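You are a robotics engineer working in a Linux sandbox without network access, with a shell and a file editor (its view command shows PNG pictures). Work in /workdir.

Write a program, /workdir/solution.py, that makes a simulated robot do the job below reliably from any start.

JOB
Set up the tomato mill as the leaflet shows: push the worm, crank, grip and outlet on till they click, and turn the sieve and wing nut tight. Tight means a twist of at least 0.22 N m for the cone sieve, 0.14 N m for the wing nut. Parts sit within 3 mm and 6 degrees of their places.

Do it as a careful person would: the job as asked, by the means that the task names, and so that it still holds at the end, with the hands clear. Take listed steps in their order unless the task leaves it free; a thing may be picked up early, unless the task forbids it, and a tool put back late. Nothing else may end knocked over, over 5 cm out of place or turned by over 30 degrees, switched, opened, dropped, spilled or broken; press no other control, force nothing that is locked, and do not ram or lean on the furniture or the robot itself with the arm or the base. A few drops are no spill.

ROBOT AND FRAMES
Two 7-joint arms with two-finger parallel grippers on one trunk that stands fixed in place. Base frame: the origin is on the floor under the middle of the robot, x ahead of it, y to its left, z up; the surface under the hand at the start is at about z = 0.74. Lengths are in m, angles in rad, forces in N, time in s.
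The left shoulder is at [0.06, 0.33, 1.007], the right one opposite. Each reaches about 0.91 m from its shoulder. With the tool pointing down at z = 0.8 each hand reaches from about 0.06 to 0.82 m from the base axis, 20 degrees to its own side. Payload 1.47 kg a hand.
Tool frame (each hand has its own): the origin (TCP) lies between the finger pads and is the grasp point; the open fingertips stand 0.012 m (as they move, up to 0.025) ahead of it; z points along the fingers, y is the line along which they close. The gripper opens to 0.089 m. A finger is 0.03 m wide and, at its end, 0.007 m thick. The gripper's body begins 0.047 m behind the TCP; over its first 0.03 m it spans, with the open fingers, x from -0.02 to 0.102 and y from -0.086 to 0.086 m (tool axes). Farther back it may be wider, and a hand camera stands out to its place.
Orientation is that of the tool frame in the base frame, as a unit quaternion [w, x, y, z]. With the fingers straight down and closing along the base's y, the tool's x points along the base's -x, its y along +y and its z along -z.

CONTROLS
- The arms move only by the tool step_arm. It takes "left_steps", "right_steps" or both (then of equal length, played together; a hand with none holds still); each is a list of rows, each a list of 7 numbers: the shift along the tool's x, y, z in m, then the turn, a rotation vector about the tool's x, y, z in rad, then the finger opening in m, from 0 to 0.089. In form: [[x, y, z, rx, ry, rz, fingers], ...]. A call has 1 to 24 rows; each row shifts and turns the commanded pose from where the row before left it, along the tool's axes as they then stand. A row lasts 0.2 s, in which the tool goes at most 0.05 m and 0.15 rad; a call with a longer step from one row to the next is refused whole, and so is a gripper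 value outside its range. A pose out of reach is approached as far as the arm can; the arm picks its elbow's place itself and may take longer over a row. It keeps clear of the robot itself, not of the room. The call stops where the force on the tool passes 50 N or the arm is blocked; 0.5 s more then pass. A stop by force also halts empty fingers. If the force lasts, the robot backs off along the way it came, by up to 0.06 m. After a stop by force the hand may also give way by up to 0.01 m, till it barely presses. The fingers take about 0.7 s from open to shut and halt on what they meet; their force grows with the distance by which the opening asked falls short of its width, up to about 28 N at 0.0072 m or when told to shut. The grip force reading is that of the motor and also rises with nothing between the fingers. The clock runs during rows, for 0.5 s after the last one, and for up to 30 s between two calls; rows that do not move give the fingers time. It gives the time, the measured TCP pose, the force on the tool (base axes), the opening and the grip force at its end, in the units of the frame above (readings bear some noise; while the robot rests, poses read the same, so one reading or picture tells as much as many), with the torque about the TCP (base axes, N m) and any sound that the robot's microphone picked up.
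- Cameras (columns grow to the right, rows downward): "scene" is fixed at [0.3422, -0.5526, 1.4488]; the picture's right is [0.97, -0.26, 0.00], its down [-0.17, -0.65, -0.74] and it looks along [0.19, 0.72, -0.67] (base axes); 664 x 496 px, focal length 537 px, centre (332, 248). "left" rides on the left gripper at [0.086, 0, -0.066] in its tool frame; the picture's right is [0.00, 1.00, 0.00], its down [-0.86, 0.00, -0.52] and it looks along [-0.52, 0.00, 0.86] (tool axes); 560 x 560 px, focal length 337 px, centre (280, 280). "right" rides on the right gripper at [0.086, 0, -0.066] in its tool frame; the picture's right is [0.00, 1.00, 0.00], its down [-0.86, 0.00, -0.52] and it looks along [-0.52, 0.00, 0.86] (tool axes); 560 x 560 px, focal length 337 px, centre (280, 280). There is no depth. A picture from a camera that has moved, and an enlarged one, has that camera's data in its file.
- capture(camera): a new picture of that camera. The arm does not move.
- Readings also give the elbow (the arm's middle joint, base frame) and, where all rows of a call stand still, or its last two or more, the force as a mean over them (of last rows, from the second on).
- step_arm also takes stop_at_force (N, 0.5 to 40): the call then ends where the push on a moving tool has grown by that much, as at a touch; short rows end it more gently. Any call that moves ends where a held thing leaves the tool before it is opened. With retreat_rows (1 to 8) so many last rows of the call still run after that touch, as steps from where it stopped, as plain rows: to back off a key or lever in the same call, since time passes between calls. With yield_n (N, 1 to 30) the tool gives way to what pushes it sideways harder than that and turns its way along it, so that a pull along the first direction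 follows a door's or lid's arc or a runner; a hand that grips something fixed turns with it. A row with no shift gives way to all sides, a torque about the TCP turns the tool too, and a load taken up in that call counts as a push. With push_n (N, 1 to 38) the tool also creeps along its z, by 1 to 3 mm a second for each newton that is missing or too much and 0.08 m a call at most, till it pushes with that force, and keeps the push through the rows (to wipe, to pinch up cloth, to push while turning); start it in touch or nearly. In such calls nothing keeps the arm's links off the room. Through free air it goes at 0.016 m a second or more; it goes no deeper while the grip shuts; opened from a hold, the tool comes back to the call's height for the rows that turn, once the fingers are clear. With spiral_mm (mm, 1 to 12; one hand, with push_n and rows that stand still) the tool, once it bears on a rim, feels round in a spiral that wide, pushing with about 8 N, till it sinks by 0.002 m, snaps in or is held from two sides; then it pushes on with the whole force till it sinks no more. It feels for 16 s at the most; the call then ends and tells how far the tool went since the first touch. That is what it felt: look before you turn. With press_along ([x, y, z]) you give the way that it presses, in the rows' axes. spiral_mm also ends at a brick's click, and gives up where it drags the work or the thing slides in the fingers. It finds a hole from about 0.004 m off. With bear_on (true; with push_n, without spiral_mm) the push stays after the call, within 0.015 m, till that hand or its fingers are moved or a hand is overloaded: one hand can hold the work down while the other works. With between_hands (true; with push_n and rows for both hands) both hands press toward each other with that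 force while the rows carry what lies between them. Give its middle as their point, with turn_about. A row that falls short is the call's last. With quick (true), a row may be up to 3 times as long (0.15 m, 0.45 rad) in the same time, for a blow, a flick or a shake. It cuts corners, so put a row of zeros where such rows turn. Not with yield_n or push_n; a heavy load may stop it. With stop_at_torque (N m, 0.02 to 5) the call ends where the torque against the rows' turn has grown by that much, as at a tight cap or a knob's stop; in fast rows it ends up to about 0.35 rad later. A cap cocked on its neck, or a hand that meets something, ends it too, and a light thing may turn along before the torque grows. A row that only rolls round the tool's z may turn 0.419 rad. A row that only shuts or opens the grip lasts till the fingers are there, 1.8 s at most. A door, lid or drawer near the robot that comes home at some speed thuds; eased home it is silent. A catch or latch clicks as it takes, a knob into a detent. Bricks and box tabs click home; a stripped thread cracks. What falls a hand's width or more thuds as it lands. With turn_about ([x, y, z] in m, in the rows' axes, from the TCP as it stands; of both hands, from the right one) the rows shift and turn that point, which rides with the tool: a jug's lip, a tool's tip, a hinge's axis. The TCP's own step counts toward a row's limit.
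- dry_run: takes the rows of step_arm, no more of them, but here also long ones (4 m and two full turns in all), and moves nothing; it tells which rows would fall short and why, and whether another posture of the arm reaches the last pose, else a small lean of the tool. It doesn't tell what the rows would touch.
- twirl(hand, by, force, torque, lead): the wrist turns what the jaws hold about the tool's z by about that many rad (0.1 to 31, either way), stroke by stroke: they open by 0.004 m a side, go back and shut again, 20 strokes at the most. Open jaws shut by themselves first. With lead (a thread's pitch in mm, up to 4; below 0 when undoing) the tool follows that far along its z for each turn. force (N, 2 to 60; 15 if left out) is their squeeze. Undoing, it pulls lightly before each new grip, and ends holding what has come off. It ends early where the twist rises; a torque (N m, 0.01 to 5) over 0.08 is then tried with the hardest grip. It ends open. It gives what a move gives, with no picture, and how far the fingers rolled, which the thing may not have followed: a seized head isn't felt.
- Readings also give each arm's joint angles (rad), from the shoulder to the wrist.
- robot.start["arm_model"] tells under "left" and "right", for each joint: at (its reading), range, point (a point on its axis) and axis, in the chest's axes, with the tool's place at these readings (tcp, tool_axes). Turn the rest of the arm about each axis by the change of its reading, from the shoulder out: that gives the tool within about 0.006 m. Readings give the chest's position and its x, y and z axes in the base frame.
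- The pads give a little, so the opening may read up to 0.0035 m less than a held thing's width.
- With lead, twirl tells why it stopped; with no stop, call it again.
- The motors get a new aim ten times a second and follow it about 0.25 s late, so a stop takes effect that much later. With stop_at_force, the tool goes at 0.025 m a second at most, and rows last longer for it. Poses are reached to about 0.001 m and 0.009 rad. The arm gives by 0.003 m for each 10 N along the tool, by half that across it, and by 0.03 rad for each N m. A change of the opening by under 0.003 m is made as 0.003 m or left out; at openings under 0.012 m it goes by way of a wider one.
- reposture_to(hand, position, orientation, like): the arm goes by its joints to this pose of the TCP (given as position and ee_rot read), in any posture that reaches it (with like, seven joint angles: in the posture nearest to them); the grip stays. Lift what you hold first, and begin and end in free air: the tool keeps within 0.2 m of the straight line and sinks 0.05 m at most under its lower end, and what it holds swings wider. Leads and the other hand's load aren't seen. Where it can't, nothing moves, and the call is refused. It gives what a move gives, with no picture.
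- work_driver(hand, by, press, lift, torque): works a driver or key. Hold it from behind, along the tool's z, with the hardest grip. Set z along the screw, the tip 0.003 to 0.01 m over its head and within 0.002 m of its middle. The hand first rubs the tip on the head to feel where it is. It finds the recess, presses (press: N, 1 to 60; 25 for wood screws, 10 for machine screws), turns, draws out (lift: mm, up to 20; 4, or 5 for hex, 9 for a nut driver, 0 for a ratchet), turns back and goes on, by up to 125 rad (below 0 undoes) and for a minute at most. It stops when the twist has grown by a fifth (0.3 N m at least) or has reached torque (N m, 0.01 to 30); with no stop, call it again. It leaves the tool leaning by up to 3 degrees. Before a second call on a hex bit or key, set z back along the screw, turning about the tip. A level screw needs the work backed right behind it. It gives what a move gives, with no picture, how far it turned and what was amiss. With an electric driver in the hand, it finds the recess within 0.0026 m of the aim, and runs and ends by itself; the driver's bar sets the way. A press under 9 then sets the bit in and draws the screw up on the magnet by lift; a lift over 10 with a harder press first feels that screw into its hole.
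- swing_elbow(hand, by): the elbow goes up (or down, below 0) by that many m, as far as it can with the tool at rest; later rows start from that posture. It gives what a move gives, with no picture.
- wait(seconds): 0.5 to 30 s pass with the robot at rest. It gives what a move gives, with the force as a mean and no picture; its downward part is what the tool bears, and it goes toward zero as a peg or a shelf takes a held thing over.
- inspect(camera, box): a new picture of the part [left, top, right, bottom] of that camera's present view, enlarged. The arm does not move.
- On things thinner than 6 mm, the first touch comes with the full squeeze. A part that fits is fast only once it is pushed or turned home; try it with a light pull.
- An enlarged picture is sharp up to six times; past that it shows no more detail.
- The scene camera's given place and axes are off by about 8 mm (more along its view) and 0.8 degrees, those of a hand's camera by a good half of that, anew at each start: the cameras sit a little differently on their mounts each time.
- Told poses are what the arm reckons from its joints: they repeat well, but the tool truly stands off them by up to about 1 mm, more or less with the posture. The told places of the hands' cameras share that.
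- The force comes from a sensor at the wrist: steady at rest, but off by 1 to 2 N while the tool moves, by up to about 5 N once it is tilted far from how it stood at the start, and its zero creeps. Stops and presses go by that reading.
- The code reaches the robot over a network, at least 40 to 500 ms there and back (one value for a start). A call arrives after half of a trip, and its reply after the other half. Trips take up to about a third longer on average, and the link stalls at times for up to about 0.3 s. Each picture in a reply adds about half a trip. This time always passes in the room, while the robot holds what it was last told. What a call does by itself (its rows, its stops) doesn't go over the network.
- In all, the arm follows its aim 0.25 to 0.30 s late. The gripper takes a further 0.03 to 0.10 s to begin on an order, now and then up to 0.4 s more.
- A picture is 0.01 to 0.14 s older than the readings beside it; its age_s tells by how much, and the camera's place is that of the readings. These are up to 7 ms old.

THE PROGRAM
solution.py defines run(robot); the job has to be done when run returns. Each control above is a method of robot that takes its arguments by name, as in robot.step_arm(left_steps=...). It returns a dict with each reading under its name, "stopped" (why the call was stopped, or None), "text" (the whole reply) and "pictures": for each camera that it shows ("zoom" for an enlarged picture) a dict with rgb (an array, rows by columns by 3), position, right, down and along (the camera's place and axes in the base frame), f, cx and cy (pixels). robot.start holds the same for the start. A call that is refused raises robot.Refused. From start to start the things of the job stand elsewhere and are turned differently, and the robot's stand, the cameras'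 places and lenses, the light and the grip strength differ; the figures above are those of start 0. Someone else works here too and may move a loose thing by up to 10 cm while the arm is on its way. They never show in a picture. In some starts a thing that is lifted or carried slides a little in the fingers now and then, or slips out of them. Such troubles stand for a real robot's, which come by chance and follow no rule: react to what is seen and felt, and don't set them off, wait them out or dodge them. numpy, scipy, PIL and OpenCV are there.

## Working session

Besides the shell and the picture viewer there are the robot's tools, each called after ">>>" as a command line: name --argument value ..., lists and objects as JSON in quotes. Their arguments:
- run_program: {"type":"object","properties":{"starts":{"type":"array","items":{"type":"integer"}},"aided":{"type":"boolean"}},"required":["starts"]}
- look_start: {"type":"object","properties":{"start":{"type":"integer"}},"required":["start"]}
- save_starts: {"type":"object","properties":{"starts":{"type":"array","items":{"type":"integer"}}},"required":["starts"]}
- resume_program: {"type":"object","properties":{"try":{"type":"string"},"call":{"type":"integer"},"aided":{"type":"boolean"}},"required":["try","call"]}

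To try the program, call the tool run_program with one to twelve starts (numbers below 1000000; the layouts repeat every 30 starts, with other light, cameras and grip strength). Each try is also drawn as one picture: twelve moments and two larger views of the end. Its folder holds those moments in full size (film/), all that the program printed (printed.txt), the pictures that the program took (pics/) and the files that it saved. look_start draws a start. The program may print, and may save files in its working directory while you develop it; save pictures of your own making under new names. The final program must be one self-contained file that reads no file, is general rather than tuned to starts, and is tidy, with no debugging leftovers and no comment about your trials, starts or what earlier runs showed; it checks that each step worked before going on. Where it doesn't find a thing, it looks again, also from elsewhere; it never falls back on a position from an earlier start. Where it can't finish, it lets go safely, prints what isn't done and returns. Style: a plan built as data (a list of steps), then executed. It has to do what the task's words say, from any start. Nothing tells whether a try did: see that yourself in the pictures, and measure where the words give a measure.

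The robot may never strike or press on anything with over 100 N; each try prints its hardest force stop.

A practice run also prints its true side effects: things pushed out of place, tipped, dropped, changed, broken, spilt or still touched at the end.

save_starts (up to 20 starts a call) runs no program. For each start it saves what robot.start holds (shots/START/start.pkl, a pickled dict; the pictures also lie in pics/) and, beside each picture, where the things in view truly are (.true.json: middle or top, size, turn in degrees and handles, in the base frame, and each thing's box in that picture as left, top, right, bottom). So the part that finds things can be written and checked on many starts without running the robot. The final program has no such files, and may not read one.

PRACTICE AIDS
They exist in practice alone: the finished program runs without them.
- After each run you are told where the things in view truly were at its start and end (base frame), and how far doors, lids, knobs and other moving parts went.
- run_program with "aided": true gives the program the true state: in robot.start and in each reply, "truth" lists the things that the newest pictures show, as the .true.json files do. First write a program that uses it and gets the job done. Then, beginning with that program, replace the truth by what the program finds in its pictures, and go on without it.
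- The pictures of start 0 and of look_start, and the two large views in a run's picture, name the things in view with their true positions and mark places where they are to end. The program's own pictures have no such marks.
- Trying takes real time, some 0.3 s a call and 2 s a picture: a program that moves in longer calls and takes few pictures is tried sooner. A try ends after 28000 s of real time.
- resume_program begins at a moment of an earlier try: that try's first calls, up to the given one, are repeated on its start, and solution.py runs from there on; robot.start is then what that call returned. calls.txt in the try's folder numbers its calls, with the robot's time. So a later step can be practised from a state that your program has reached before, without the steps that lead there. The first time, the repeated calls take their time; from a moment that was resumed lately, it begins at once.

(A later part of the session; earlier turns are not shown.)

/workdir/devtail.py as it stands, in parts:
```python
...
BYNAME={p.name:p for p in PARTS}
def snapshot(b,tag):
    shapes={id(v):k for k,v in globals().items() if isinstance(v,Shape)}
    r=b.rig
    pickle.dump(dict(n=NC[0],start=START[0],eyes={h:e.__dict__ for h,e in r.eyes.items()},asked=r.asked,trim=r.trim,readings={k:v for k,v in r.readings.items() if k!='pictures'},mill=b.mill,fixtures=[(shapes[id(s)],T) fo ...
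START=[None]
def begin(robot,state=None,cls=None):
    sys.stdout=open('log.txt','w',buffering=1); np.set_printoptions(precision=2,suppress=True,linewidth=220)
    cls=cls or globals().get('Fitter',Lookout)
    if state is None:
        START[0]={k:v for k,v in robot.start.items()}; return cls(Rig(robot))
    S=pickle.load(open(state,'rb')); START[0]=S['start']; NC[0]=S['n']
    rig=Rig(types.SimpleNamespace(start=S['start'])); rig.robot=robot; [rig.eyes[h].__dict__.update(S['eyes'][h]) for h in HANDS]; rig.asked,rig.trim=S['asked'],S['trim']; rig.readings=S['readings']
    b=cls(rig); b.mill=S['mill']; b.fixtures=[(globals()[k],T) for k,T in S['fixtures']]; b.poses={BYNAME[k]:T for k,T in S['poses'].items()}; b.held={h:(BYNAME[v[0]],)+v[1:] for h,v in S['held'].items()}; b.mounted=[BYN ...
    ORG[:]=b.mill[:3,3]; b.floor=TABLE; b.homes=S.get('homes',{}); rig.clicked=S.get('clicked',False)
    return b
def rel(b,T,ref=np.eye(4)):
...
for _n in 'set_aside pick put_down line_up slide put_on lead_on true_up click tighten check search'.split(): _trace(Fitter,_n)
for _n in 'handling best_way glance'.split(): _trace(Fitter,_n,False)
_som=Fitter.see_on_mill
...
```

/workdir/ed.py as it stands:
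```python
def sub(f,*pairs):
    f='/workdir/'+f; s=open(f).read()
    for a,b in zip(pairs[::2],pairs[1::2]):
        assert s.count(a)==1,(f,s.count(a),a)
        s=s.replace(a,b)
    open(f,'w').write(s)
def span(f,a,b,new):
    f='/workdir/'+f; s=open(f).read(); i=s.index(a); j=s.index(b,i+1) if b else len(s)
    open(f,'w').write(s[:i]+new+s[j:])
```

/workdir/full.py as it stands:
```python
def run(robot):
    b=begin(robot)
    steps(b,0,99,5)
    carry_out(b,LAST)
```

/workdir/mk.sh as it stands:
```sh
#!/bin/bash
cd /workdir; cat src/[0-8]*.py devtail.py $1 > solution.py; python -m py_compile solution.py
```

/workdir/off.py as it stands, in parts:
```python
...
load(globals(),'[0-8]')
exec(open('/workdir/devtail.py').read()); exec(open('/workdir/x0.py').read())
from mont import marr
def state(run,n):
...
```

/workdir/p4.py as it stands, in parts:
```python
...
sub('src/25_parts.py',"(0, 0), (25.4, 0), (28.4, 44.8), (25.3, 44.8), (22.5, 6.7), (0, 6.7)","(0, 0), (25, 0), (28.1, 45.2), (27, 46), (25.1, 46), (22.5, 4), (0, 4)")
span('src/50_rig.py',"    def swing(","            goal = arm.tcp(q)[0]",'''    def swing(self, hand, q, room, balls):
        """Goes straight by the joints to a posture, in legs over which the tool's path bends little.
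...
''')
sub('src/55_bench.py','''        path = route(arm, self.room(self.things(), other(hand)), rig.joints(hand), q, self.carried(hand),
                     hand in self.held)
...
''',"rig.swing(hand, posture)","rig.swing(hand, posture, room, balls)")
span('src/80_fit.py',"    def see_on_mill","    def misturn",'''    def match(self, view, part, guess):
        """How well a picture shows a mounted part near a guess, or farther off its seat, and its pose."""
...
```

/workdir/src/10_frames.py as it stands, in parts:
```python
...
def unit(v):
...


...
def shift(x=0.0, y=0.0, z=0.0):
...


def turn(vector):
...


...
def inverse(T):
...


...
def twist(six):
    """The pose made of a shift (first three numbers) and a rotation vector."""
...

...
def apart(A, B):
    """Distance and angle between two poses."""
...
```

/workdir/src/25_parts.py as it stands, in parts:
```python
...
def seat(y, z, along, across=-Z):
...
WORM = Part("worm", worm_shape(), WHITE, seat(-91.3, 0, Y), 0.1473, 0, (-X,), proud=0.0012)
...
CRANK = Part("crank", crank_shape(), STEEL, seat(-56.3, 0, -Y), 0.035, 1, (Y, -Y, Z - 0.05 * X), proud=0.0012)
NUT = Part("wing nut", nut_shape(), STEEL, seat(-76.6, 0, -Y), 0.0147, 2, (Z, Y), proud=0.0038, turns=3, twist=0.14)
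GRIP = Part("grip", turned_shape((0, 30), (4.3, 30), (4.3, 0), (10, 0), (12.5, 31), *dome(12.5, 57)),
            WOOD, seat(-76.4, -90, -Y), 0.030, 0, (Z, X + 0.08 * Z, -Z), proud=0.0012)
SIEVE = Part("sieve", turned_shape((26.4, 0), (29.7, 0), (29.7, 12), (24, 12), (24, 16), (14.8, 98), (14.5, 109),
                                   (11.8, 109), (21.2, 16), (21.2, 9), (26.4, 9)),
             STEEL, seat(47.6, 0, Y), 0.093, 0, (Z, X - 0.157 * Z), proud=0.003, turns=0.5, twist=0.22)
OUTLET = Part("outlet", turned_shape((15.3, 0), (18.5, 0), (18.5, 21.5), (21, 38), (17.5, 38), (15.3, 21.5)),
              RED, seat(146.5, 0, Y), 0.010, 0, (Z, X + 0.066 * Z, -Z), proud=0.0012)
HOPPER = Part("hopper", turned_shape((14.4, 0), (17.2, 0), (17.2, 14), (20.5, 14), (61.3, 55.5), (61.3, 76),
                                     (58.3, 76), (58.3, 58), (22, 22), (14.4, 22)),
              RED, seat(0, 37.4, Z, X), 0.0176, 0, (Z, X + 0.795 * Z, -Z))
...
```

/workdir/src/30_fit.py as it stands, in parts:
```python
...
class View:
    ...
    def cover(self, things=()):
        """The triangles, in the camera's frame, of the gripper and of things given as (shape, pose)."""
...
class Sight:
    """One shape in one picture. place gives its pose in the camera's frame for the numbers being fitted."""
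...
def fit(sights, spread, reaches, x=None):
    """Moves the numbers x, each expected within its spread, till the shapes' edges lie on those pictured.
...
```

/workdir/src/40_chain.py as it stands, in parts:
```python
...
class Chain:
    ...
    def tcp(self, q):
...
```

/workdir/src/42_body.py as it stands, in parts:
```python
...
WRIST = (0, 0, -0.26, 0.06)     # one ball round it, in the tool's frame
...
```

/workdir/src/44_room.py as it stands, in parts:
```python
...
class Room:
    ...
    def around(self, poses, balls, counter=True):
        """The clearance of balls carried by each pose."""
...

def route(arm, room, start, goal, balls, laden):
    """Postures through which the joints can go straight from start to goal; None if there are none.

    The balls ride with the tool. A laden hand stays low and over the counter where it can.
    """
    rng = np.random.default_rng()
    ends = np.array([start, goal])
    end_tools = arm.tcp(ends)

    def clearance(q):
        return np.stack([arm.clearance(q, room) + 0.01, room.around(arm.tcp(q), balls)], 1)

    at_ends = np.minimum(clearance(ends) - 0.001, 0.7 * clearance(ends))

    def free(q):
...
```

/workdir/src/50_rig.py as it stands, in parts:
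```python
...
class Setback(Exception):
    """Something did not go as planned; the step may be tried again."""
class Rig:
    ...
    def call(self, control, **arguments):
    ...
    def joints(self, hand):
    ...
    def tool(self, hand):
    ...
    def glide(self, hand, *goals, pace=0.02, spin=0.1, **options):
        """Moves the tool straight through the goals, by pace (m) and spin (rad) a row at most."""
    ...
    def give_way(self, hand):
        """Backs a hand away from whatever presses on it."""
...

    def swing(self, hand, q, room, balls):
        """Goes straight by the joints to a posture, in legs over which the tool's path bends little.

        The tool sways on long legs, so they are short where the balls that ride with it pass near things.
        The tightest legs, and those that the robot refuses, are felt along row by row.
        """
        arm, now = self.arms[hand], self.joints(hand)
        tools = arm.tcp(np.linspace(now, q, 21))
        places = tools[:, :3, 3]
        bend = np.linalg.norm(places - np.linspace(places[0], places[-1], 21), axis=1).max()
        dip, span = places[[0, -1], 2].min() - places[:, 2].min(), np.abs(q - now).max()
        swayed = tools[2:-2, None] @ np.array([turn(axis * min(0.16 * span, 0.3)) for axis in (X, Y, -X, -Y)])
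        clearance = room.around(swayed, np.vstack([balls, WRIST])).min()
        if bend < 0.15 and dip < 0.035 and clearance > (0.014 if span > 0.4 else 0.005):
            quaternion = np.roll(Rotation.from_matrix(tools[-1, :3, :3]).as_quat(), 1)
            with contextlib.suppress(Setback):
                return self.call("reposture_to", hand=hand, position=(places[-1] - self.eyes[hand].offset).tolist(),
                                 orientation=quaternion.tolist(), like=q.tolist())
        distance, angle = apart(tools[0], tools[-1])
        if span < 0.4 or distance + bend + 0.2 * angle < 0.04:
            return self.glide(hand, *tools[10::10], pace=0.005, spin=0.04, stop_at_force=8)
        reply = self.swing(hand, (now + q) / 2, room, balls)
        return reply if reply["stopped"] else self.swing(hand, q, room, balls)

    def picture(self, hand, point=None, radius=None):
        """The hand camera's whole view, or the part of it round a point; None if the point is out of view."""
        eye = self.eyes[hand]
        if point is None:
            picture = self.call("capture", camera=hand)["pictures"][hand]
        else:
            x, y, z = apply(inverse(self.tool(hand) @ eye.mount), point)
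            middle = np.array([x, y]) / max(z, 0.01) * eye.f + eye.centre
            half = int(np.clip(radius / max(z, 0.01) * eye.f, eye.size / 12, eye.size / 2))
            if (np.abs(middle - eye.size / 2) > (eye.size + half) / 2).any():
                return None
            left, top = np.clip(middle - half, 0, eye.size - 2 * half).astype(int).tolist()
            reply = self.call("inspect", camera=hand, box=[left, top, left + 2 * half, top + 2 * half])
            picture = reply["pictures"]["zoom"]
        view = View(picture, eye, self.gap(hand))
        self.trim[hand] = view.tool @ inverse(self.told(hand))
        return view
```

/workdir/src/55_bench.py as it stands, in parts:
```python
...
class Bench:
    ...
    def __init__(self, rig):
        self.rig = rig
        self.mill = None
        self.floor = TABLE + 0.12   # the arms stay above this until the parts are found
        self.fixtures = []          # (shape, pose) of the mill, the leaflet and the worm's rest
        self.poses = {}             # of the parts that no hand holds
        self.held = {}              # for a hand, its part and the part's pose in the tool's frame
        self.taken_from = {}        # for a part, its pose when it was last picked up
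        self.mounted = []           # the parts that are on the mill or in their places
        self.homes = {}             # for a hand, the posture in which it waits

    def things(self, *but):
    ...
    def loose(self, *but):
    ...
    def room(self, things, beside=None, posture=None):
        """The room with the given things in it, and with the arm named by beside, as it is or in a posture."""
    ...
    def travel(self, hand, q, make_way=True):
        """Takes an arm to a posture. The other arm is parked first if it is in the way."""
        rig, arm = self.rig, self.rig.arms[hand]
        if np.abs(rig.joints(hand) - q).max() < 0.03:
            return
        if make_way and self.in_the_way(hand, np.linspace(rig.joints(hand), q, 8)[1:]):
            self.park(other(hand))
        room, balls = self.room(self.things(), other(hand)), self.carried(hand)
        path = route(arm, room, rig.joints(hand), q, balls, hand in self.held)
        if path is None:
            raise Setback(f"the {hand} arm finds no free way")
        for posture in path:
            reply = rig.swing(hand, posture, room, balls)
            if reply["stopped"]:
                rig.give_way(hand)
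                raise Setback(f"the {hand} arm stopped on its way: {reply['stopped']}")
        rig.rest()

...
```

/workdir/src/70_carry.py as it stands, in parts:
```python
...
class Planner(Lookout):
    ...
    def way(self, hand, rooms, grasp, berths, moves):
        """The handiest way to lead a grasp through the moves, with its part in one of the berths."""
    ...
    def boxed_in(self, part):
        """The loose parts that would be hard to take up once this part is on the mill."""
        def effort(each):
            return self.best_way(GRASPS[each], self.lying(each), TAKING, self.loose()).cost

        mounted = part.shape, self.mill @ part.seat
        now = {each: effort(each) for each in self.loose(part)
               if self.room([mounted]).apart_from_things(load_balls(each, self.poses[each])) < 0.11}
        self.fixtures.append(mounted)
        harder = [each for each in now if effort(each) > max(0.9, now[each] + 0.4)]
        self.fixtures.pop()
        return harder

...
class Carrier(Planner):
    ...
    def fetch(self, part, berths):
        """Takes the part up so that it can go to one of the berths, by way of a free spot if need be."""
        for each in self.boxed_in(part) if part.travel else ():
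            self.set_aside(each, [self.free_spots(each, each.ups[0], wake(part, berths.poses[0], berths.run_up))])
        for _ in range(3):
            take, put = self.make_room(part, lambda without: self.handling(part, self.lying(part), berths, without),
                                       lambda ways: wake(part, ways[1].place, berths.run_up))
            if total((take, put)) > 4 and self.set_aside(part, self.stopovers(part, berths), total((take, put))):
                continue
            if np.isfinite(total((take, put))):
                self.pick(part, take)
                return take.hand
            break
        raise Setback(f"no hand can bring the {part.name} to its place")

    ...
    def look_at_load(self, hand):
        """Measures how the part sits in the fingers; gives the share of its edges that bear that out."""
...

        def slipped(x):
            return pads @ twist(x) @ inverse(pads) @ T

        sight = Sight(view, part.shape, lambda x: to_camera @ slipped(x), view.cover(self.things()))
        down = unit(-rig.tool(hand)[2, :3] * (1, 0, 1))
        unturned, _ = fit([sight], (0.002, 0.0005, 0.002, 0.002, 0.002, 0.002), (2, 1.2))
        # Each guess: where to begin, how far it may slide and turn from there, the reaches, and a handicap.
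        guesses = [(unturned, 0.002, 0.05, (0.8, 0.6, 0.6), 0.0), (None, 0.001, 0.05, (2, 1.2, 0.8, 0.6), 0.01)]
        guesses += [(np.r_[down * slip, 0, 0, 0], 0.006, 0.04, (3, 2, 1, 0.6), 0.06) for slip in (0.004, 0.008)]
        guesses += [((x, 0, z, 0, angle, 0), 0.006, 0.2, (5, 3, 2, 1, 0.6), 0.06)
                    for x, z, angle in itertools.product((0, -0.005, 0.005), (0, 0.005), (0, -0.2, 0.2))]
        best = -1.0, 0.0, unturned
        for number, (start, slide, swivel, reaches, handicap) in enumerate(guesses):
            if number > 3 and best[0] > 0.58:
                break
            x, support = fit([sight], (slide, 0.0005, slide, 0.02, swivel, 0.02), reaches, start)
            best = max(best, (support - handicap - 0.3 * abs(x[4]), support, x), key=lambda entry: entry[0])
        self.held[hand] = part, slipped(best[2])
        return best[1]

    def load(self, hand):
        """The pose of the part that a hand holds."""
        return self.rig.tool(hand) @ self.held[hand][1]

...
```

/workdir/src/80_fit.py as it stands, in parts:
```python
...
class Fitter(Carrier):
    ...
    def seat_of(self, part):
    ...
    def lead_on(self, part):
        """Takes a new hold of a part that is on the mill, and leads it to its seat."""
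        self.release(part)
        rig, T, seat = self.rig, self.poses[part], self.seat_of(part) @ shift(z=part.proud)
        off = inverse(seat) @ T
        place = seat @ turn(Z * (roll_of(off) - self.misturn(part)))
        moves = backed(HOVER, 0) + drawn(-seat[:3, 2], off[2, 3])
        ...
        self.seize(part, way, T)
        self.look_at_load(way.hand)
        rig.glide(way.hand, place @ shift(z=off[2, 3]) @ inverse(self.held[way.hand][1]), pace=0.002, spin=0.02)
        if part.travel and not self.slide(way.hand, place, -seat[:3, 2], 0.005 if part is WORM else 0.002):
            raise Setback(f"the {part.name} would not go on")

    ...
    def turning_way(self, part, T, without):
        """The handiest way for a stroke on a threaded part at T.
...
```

```bash
cd /workdir && python - <<'E'
from ed import *
span('src/50_rig.py','''    def swing(self''','''    def picture(''','''    def leg(self, hand, q, room, balls):
        """Goes straight by the joints to a posture in one move; gives None if that is too far for one.

        The tool sways on long legs, so they have to be short where the balls that ride with it pass near
        things. The tightest legs, and short ones that the robot refuses, are felt along row by row.
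        """
        now = self.joints(hand)
        tools = self.arms[hand].tcp(np.linspace(now, q, 21))
        places = tools[:, :3, 3]
        bend = np.linalg.norm(places - np.linspace(places[0], places[-1], 21), axis=1).max()
        dip, span = places[[0, -1], 2].min() - places[:, 2].min(), np.abs(q - now).max()
        swayed = tools[2:-2, None] @ np.array([turn(axis * min(0.16 * span, 0.3)) for axis in (X, Y, -X, -Y)])
        clearance = room.around(swayed, np.vstack([balls, WRIST]) if span > 0.4 else balls).min()
        if bend < 0.15 and dip < 0.035 and clearance > (0.014 if span > 0.4 else 0.006):
            quaternion = np.roll(Rotation.from_matrix(tools[-1, :3, :3]).as_quat(), 1)
            with contextlib.suppress(Setback):
                return self.call("reposture_to", hand=hand, position=(places[-1] - self.eyes[hand].offset).tolist(),
                                 orientation=quaternion.tolist(), like=q.tolist())
        return None if span > 0.4 else self.glide(hand, *tools[10::10], pace=0.005, spin=0.04, stop_at_force=8)

    def swing(self, hand, q, room, balls):
        """Goes straight by the joints to a posture, in as few legs as will do."""
        for _ in range(30):
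            now = self.joints(hand)
            for share in 0.5 ** np.arange(6):
                reply = self.leg(hand, now + share * (q - now), room, balls)
                if reply:
                    break
            if reply["stopped"]:
                self.give_way(hand)
                raise Setback(f"the {hand} arm stopped on its way: {reply['stopped']}")
            if share == 1:
                return
        raise Setback(f"the {hand} arm does not come into the posture that it needs")

''')
sub('src/55_bench.py','''            reply = rig.swing(hand, posture, room, balls)
            if reply["stopped"]:
                rig.give_way(hand)
                raise Setback(f"the {hand} arm stopped on its way: {reply['stopped']}")
''','''            rig.swing(hand, posture, room, balls)
''')
sub('src/44_room.py','''    rng = np.random.default_rng()
''','','def route(arm, room, start, goal, balls, laden):','def route(arm, room, start, goal, balls, laden, rng):')
sub('src/55_bench.py','balls, hand in self.held)','balls, hand in self.held, self.rng)','''        self.homes = {} ''','''        self.rng = np.random.default_rng(1)
        self.homes = {} ''')
sub('devtail.py',"for _n in 'handling best_way glance'.split()","for _n in 'handling turning_way glance boxed_in'.split()","homes=b.homes,","homes=b.homes,taken={p.name:T for p,T in b.taken_from.items()},","b.homes=S.get('homes',{});","b.homes=S.get('homes',{}); b.taken_from={BYNAME[k]:T for k,T in S.get('taken',{}).items()};")
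E
cat > t22.py <<'E'
from off import *; from off import _desc
for s in (4,5,6,7,8,9):
    n=min(int(re.findall(r'state_(\d+)',f)[0]) for f in glob.glob(f'runs/054_start{s}/state*'))
    b=state(f'054_start{s}',n); print(s)
    for p in (WORM,CRANK,GRIP,SIEVE,OUTLET,HOPPER):
        for e in b.boxed_in(p): print('   ',e.name,rel(b,b.poses[e])[:3])
b=state('054_start6',206); seat=b.seat_of(NUT); b.turning_way(NUT,seat@turn(Z*0.7),())
b.turning_way(SIEVE,b.seat_of(SIEVE),b.loose())
E
python t22.py | grep -v "() cpu"
```

```text
4
5
[ 40] < boxed_in (outlet) (cup) cpu 2.3
    cup [   2.5   121.62 -129.79]
6
7
[ 42] < boxed_in (worm) (outlet cup) cpu 8.7
    outlet [ 113.57   35.07 -130.13]
    cup [  52.8   117.   -129.89]
[ 42] < boxed_in (sieve) (outlet cup) cpu 8.1
    outlet [ 113.57   35.07 -130.13]
    cup [  52.8   117.   -129.89]
[ 42] < boxed_in (outlet) (cup) cpu 4.3
    cup [  52.8   117.   -129.89]
8
[ 47] < boxed_in (worm) (outlet pusher) cpu 5.2
    outlet [  65.87   85.34 -130.05]
    pusher [   9.36  148.44 -130.25]
[ 47] < boxed_in (sieve) (outlet pusher) cpu 4.0
    outlet [  65.87   85.34 -130.05]
    pusher [   9.36  148.44 -130.25]
[ 47] < boxed_in (outlet) (pusher) cpu 4.7
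    pusher [   9.36  148.44 -130.25]
9
[ 51] < boxed_in (worm) (pusher) cpu 5.2
    pusher [  29.51   77.96 -129.77]
[ 51] < boxed_in (sieve) (pusher) cpu 2.9
    pusher [  29.51   77.96 -129.77]
[ 51] < boxed_in (outlet) (sieve) cpu 1.9
    sieve [  24.03  230.04 -129.37]
[206] < turning_way (wing nut . ()) Way(1.98 right w20 tilt55 at [  0. -77.   0.] z [ 0.77  0.57 -0.28]) cpu 1.5
[206] < turning_way (sieve . (hopper outlet cup pusher grip sieve dish)) Way(0.27 left w59 tilt60 at [-0. 48. -0.] z [ 0.22 -0.5  -0.84]) cpu 0.7
```

```bash
cd /workdir && sed -i 's/        return harder$/        return sorted(harder, key=lambda each: self.poses[each][0, 3])/' src/70_carry.py; ./lg 054_start4 250 | sed -n '/=====.*crank/,/=====.*nut/p' | grep -vE "wait|glance|reposture|close_look" | cut -c1-170 | tail -32; grep -h -A1 "on mill crank" runs/049*/log.txt runs/054*/log.txt | grep -v "^--" | cut -c1-150 | paste - - | cut -c1-200;  grep -h -A1 "on mill grip" runs/049*/log.txt runs/054*/log.txt | grep TRUTH
```

```text
[182] < slide (right . . . True True) True cpu 0.0
[182] > lead_on (crank)
 183 t=265.3 r p=[ 48.82 -69.76 15.21] F=[-0.4 0.1 0.2] M=[-0.02 -0.06 0. ] g=20.4/0.2 
 184 t=267.1 r p=[ 47.84 -67.87 75.01] F=[-0.7 0. -0.3] M=[-0.01 -0.1 -0.01] g=20.4/0.1 
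[189] on mill crank 0.57 215 [0.78 0.87 2.95] tilt 0.1 roll -7.8 middle [ -5.09 -84.32 -45.33]
[189] TRUTH mill crank [ -9.29 -85.41 -43.47] yaw -180.0 tilt 90 {}
[189] < best_way ((. . . . . . . . . . . .) . ((. .) (. .) (. .)) (crank)) Way(0.09 right w25 tilt75 at [ 1. -59. -1.] z [-0.13 0.26 -0.96]) cpu 0.2
 192 t=281.3 r p=[ 10.25 -96.54 67.68] F=[-0.8 0.1 0.3] M=[-0.01 -0.11 -0.03] g=41.2/0.1 
 193 t=282.2 r p=[ 8.74 -94.64 56.38] F=[-0.6 0.1 0.4] M=[-0.03 -0.08 -0.01] g=41.2/0.0 
 194 t=284.7 r {stop_at_force: 5} p=[ 2.41 -81.6 9.89] F=[-0.6 -0.1 0.6] M=[ 0. -0.09 -0.02] g=41.2/0.0 
 195 t=285.9 r p=[ 1.61 -81.5 9.99] F=[-2.8 0.8 0.5] M=[ 0. -0.04 0.04] g=24.8/27.8 
[196] load crank 0.7790109710313466 change in tool [-0.36 0.06 -0.73 0.04 1.54 -0.28] middle [ -6.17 -82.25 -44.96]
[196] TRUTH mill crank [ -8.29 -84.41 -44.47] yaw 179.0 tilt 90 {}
 197 t=288.3 r p=[ 0.25 -81.35 11. ] F=[-4.5 0.8 1.1] M=[ 0.07 -0.03 0.04] g=24.8/27.8 
[197] > slide (right . . .)
 198 t=289.7 r {stop_at_force: 4} p=[ 0.15 -81.45 11. ] F=[-2.2 0.2 0.5] M=[ 0.05 -0.06 0. ] g=24.8/28.2 STOP | stopped in row 2 (right hand): dF
 199 t=291.9 r {push_n: 5.098788600151411, yield_n: 2} p=[ 0.45 -79.54 10.9 ] F=[-2.3 -5.5 0.4] M=[ 0.05 -0.08 0.18] g=24.8/28.4 
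[199] < slide (right . . .) True cpu 0.0
[199] > click (crank)
 200 t=293.9 r {push_n: 8.098788600151412, yield_n: 2} p=[ 0.34 -79.44 10.9 ] F=[-0.6 -7. -1.1] M=[ 0.02 -0.08 -0.01] g=24.8/28.1 
 201 t=295.9 r {push_n: 12.098788600151412, yield_n: 2} p=[ 0.34 -79.34 10.9 ] F=[ -2.1 -12.2 0.2] M=[-0.02 -0.05 0.07] g=24.8/27.7 
 202 t=298.0 r {push_n: 16.098788600151412, yield_n: 2} p=[ 0.34 -79.14 10.9 ] F=[ -2.3 -15.9 0.6] M=[-0.07 -0.05 0.09] g=24.8/27.9 
 203 t=300.0 r {push_n: 20.098788600151412, yield_n: 2} p=[ 0.14 -76.75 10.5 ] F=[ -0.9 -18.7 0.5] M=[-0.18 0.02 0.09] g=24.8/27.9 
 204 t=302.0 r {push_n: 24.098788600151412, yield_n: 2} p=[ 0.14 -74.15 10.7 ] F=[ -3.4 -23.8 1.8] M=[-0.13 -0.16 -0.05] g=24.8/28.3 | heard: snap
 205 t=304.6 r {push_n: 1.098788600151411, yield_n: 2} p=[ -0.06 -74.15 10.7 ] F=[ 0.7 -2.1 0.1] M=[-0.03 -0.06 0. ] g=24.8/27.4 
 206 t=305.5 r p=[ -1.27 -72.35 11.01] F=[-0.3 -0.1 0.1] M=[ 0. -0.04 -0.01] g=37.2/0.0 
 207 t=307.3 r p=[ -2.35 -84.78 70.1 ] F=[-0.6 -0.2 0. ] M=[ 0.01 -0.07 -0.02] g=37.2/0.0 
[207] > check (crank)
[210] on mill crank 0.69 228 [0.2 0.48 0.15] tilt 0.1 roll -3.1 middle [ -1.81 -81.5 -45.11]
[210] TRUTH mill crank [ -2.29 -82.41 -44.47] yaw 180.0 tilt 90 {}
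[210] SNAPSHOT crank done real 699s cpu 68s
[210] ===== turn the wing nut tight
[179] on mill crank 0.66 178 [-0.07 -0.92  7.08] tilt 1.3 roll -2.0 middle [ -2.26 -87.36 -45.46]	[179] TRUTH mill crank [ -1.46 -88.07 -46.  ] yaw 142.0 tilt 92 {}
[200] on mill crank 0.65 208 [ 1.03 -0.54  1.28] tilt 0.3 roll 0.0 middle [ -0.27 -82.83 -45.89]	[200] TRUTH mill crank [  0.54 -83.07 -45.  ] yaw 143.0 tilt 90 {}
[214] on mill crank 0.60 155 [-0.35 -0.56 -0.18] tilt 0.3 roll -0.2 middle [ -0.53 -81.29 -44.55]	[214] TRUTH mill crank [  0.54 -82.07 -45.  ] yaw 178.0 tilt 90 {}
[185] on mill crank 0.64 201 [-0.06 -0.75  3.88] tilt 0.0 roll 1.4 middle [  0.28 -85.17 -44.94]	[185] TRUTH mill crank [  0.3  -85.39 -45.47] yaw 4.0 tilt 90 {}
[207] on mill crank 0.68 206 [ 1.25 -0.2   0.83] tilt 0.5 roll 0.2 middle [ -0.15 -82.51 -46.03]	[207] TRUTH mill crank [ -0.7  -83.39 -44.47] yaw -25.0 tilt 90 {}
[221] on mill crank 0.63 154 [ 0.52 -0.27 -1.07] tilt 0.4 roll 0.2 middle [ -0.15 -80.57 -45.33]	[221] TRUTH mill crank [ -0.7  -81.39 -44.47] yaw 1.0 tilt 90 {}
[246] on mill crank 0.65 207 [ 0.43 -0.29  5.5 ] tilt 0.1 roll -0.9 middle [ -1.02 -86.79 -45.44]	[246] TRUTH mill crank [ -2.   -86.95 -45.42] yaw 171.0 tilt 90 {}
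[268] on mill crank 0.69 213 [0.33 0.8  0.25] tilt 0.1 roll 0.2 middle [  0.95 -81.64 -45.28]	[268] TRUTH mill crank [ -1.   -80.95 -44.42] yaw 0.0 tilt 90 {}
[189] on mill crank 0.57 215 [0.78 0.87 2.95] tilt 0.1 roll -7.8 middle [ -5.09 -84.32 -45.33]	[189] TRUTH mill crank [ -9.29 -85.41 -43.47] yaw -180.0 tilt 90 {}
[210] on mill crank 0.69 228 [0.2  0.48 0.15] tilt 0.1 roll -3.1 middle [ -1.81 -81.5  -45.11]	[210] TRUTH mill crank [ -2.29 -82.41 -44.47] yaw 180.0 tilt 90 {}
[217] on mill crank 0.74 168 [ 0.48 -0.42  4.86] tilt 0.3 roll 0.6 middle [  0.28 -86.34 -45.38]	[217] TRUTH mill crank [  1.43 -85.19 -45.71] yaw 6.0 tilt 90 {}
[238] on mill crank 0.69 225 [0.71 0.69 1.21] tilt 0.2 roll -0.2 middle [  0.74 -82.68 -45.62]	[238] TRUTH mill crank [  0.43 -82.19 -44.71] yaw 2.0 tilt 90 {}
[252] on mill crank 0.74 58 [-0.46 -0.47 -0.09] tilt 0.1 roll 0.6 middle [  0.2  -81.16 -44.57]	[252] TRUTH mill crank [  0.43 -81.19 -44.71] yaw 1.0 tilt 90 {}
[134] on mill crank 0.63 207 [0.63 0.08 1.96] tilt 0.5 roll 3.6 middle [  2.74 -83.53 -45.41]	[134] TRUTH mill crank [  2.8  -83.92 -44.32] yaw 0.0 tilt 90 {}
[157] on mill crank 0.73 207 [ 1.26 -0.23  0.85] tilt 0.3 roll 0.7 middle [  0.44 -82.29 -46.18]	[157] TRUTH mill crank [  0.8  -81.92 -44.32] yaw 4.0 tilt 90 {}
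[171] on mill crank 0.67 195 [ 0.71 -0.06 -0.06] tilt 0.3 roll 0.5 middle [  0.49 -81.39 -45.62]	[171] TRUTH mill crank [ -0.2  -80.92 -44.32] yaw 0.0 tilt 90 {}
[145] on mill crank 0.73 223 [-1.27 -0.92 10.6 ] tilt 5.2 roll -2.0 middle [ -2.49 -87.69 -45.79]	[145] TRUTH mill crank [ -2.26 -86.62 -46.77] yaw 111.0 tilt 96 {}
[165] on mill crank 0.74 69 [-0.15 -0.56 -0.35] tilt 0.3 roll -0.8 middle [ -1.27 -81.12 -44.75]	[165] TRUTH mill crank [ -0.26 -80.62 -44.77] yaw 101.0 tilt 90 {}
[197] on mill crank 0.66 204 [ 0.77 -0.39  4.  ] tilt 0.2 roll -0.8 middle [ -1.03 -85.32 -45.75]	[197] TRUTH mill crank [ -1.69 -85.24 -45.88] yaw 173.0 tilt 90 {}
[224] on mill crank 0.70 207 [ 0.82 -0.02  0.74] tilt 0.3 roll 0.4 middle [  0.47 -82.2  -45.73]	[224] TRUTH mill crank [ -0.69 -83.24 -44.88] yaw 6.0 tilt 90 {}
[238] on mill crank 0.67 194 [ 0.31  0.21 -0.36] tilt 0.3 roll 0.2 middle [  0.49 -81.16 -45.19]	[238] TRUTH mill crank [ -0.69 -81.24 -44.88] yaw 1.0 tilt 90 {}
[171] on mill crank 0.64 201 [ 0.53 -0.31  3.58] tilt 0.1 roll -0.1 middle [ -0.2  -84.91 -45.51]	[171] TRUTH mill crank [  0.06 -86.32 -45.53] yaw 87.0 tilt 90 {}
[192] on mill crank 0.76 88 [-0.26  0.    0.14] tilt 0.5 roll -0.2 middle [  0.07 -81.83 -44.52]	[192] TRUTH mill crank [  0.06 -82.32 -44.53] yaw 179.0 tilt 90 {}
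[362] TRUTH crank grip [   0.54 -106.07  -90.  ] yaw -180.0 tilt 90 {}
[386] TRUTH crank grip [  -0.7  -105.39  -89.47] yaw -180.0 tilt 90 {}
[433] TRUTH crank grip [  -0.   -104.95  -89.42] yaw 0.0 tilt 90 {}
[406] TRUTH crank grip [   1.43 -105.19  -89.71] yaw 0.0 tilt 90 {}
[297] TRUTH crank grip [  -0.26 -104.62  -89.77] yaw 0.0 tilt 90 {}
[348] TRUTH crank grip [   0.06 -106.32  -89.53] yaw -180.0 tilt 90 {}
```

```bash
cd /workdir && python - <<'E'
from ed import *
span('src/70_carry.py','''        def slipped(x):''','''    def load(self, hand):''','''        def slipped(x):
            return pads @ twist(x[:6]) @ inverse(pads) @ T @ turn(Z * x[6])

        sight = Sight(view, part.shape, lambda x: to_camera @ slipped(x), view.cover(self.things()))
        down = unit(-rig.tool(hand)[2, :3] * (1, 0, 1))
        rolls = (0, -0.05, 0.05, -0.1, 0.1, -0.16, 0.16) if part is CRANK and view.gap > 0.02 else (0,)
        unturned, _ = fit([sight], (0.002, 0.0005, 0.002, 0.002, 0.002, 0.002, 0.002), (2, 1.2))
        # Each guess: where to begin, how far the part may slide and swivel, the reaches, and a handicap.
        guesses = [(unturned, 0.002, 0.05, (0.8, 0.6, 0.6), 0.0)]
        guesses += [((0, 0, 0, 0, 0, 0, roll), 0.001, 0.05, (2, 1.2, 0.8, 0.6), 0.01) for roll in rolls]
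        guesses += [((*down * slip, 0, 0, 0, 0), 0.006, 0.04, (3, 2, 1, 0.6), 0.06) for slip in (0.004, 0.008)]
        guesses += [((x, 0, z, 0, angle, 0, 0), 0.006, 0.2, (5, 3, 2, 1, 0.6), 0.06)
                    for x, z, angle in itertools.product((0, -0.005, 0.005), (0, 0.005), (0, -0.2, 0.2))]
        best = -1.0, 0.0, unturned
        for start, slide, swivel, reaches, handicap in guesses:
            if swivel > 0.1 and best[0] > 0.58:
                break
            x, support = fit([sight], (slide, 0.0005, slide, 0.02, swivel, 0.02, max(rolls) + 1e-4), reaches, start)
            best = max(best, (support - handicap - 0.3 * abs(x[4]), support, x), key=lambda entry: entry[0])
        self.held[hand] = part, slipped(best[2])
        return best[1]

''')
sub('src/80_fit.py','''        self.look_at_load(way.hand)
        rig.glide(way.hand, place @ shift(z=off[2, 3]) @ inverse(self.held[way.hand][1]), pace=0.002, spin=0.02)
''','''        for _ in range(3):
            self.look_at_load(way.hand)
            goal = place @ shift(z=off[2, 3]) @ inverse(self.held[way.hand][1])
            turned = apart(rig.tool(way.hand), goal)[1]
            rig.glide(way.hand, goal, pace=0.002, spin=0.02, stop_at_force=12)
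            if turned < 0.04:
                break
''')
E
./mk.sh "x0.py full.py"
```

```text
(no output)
```

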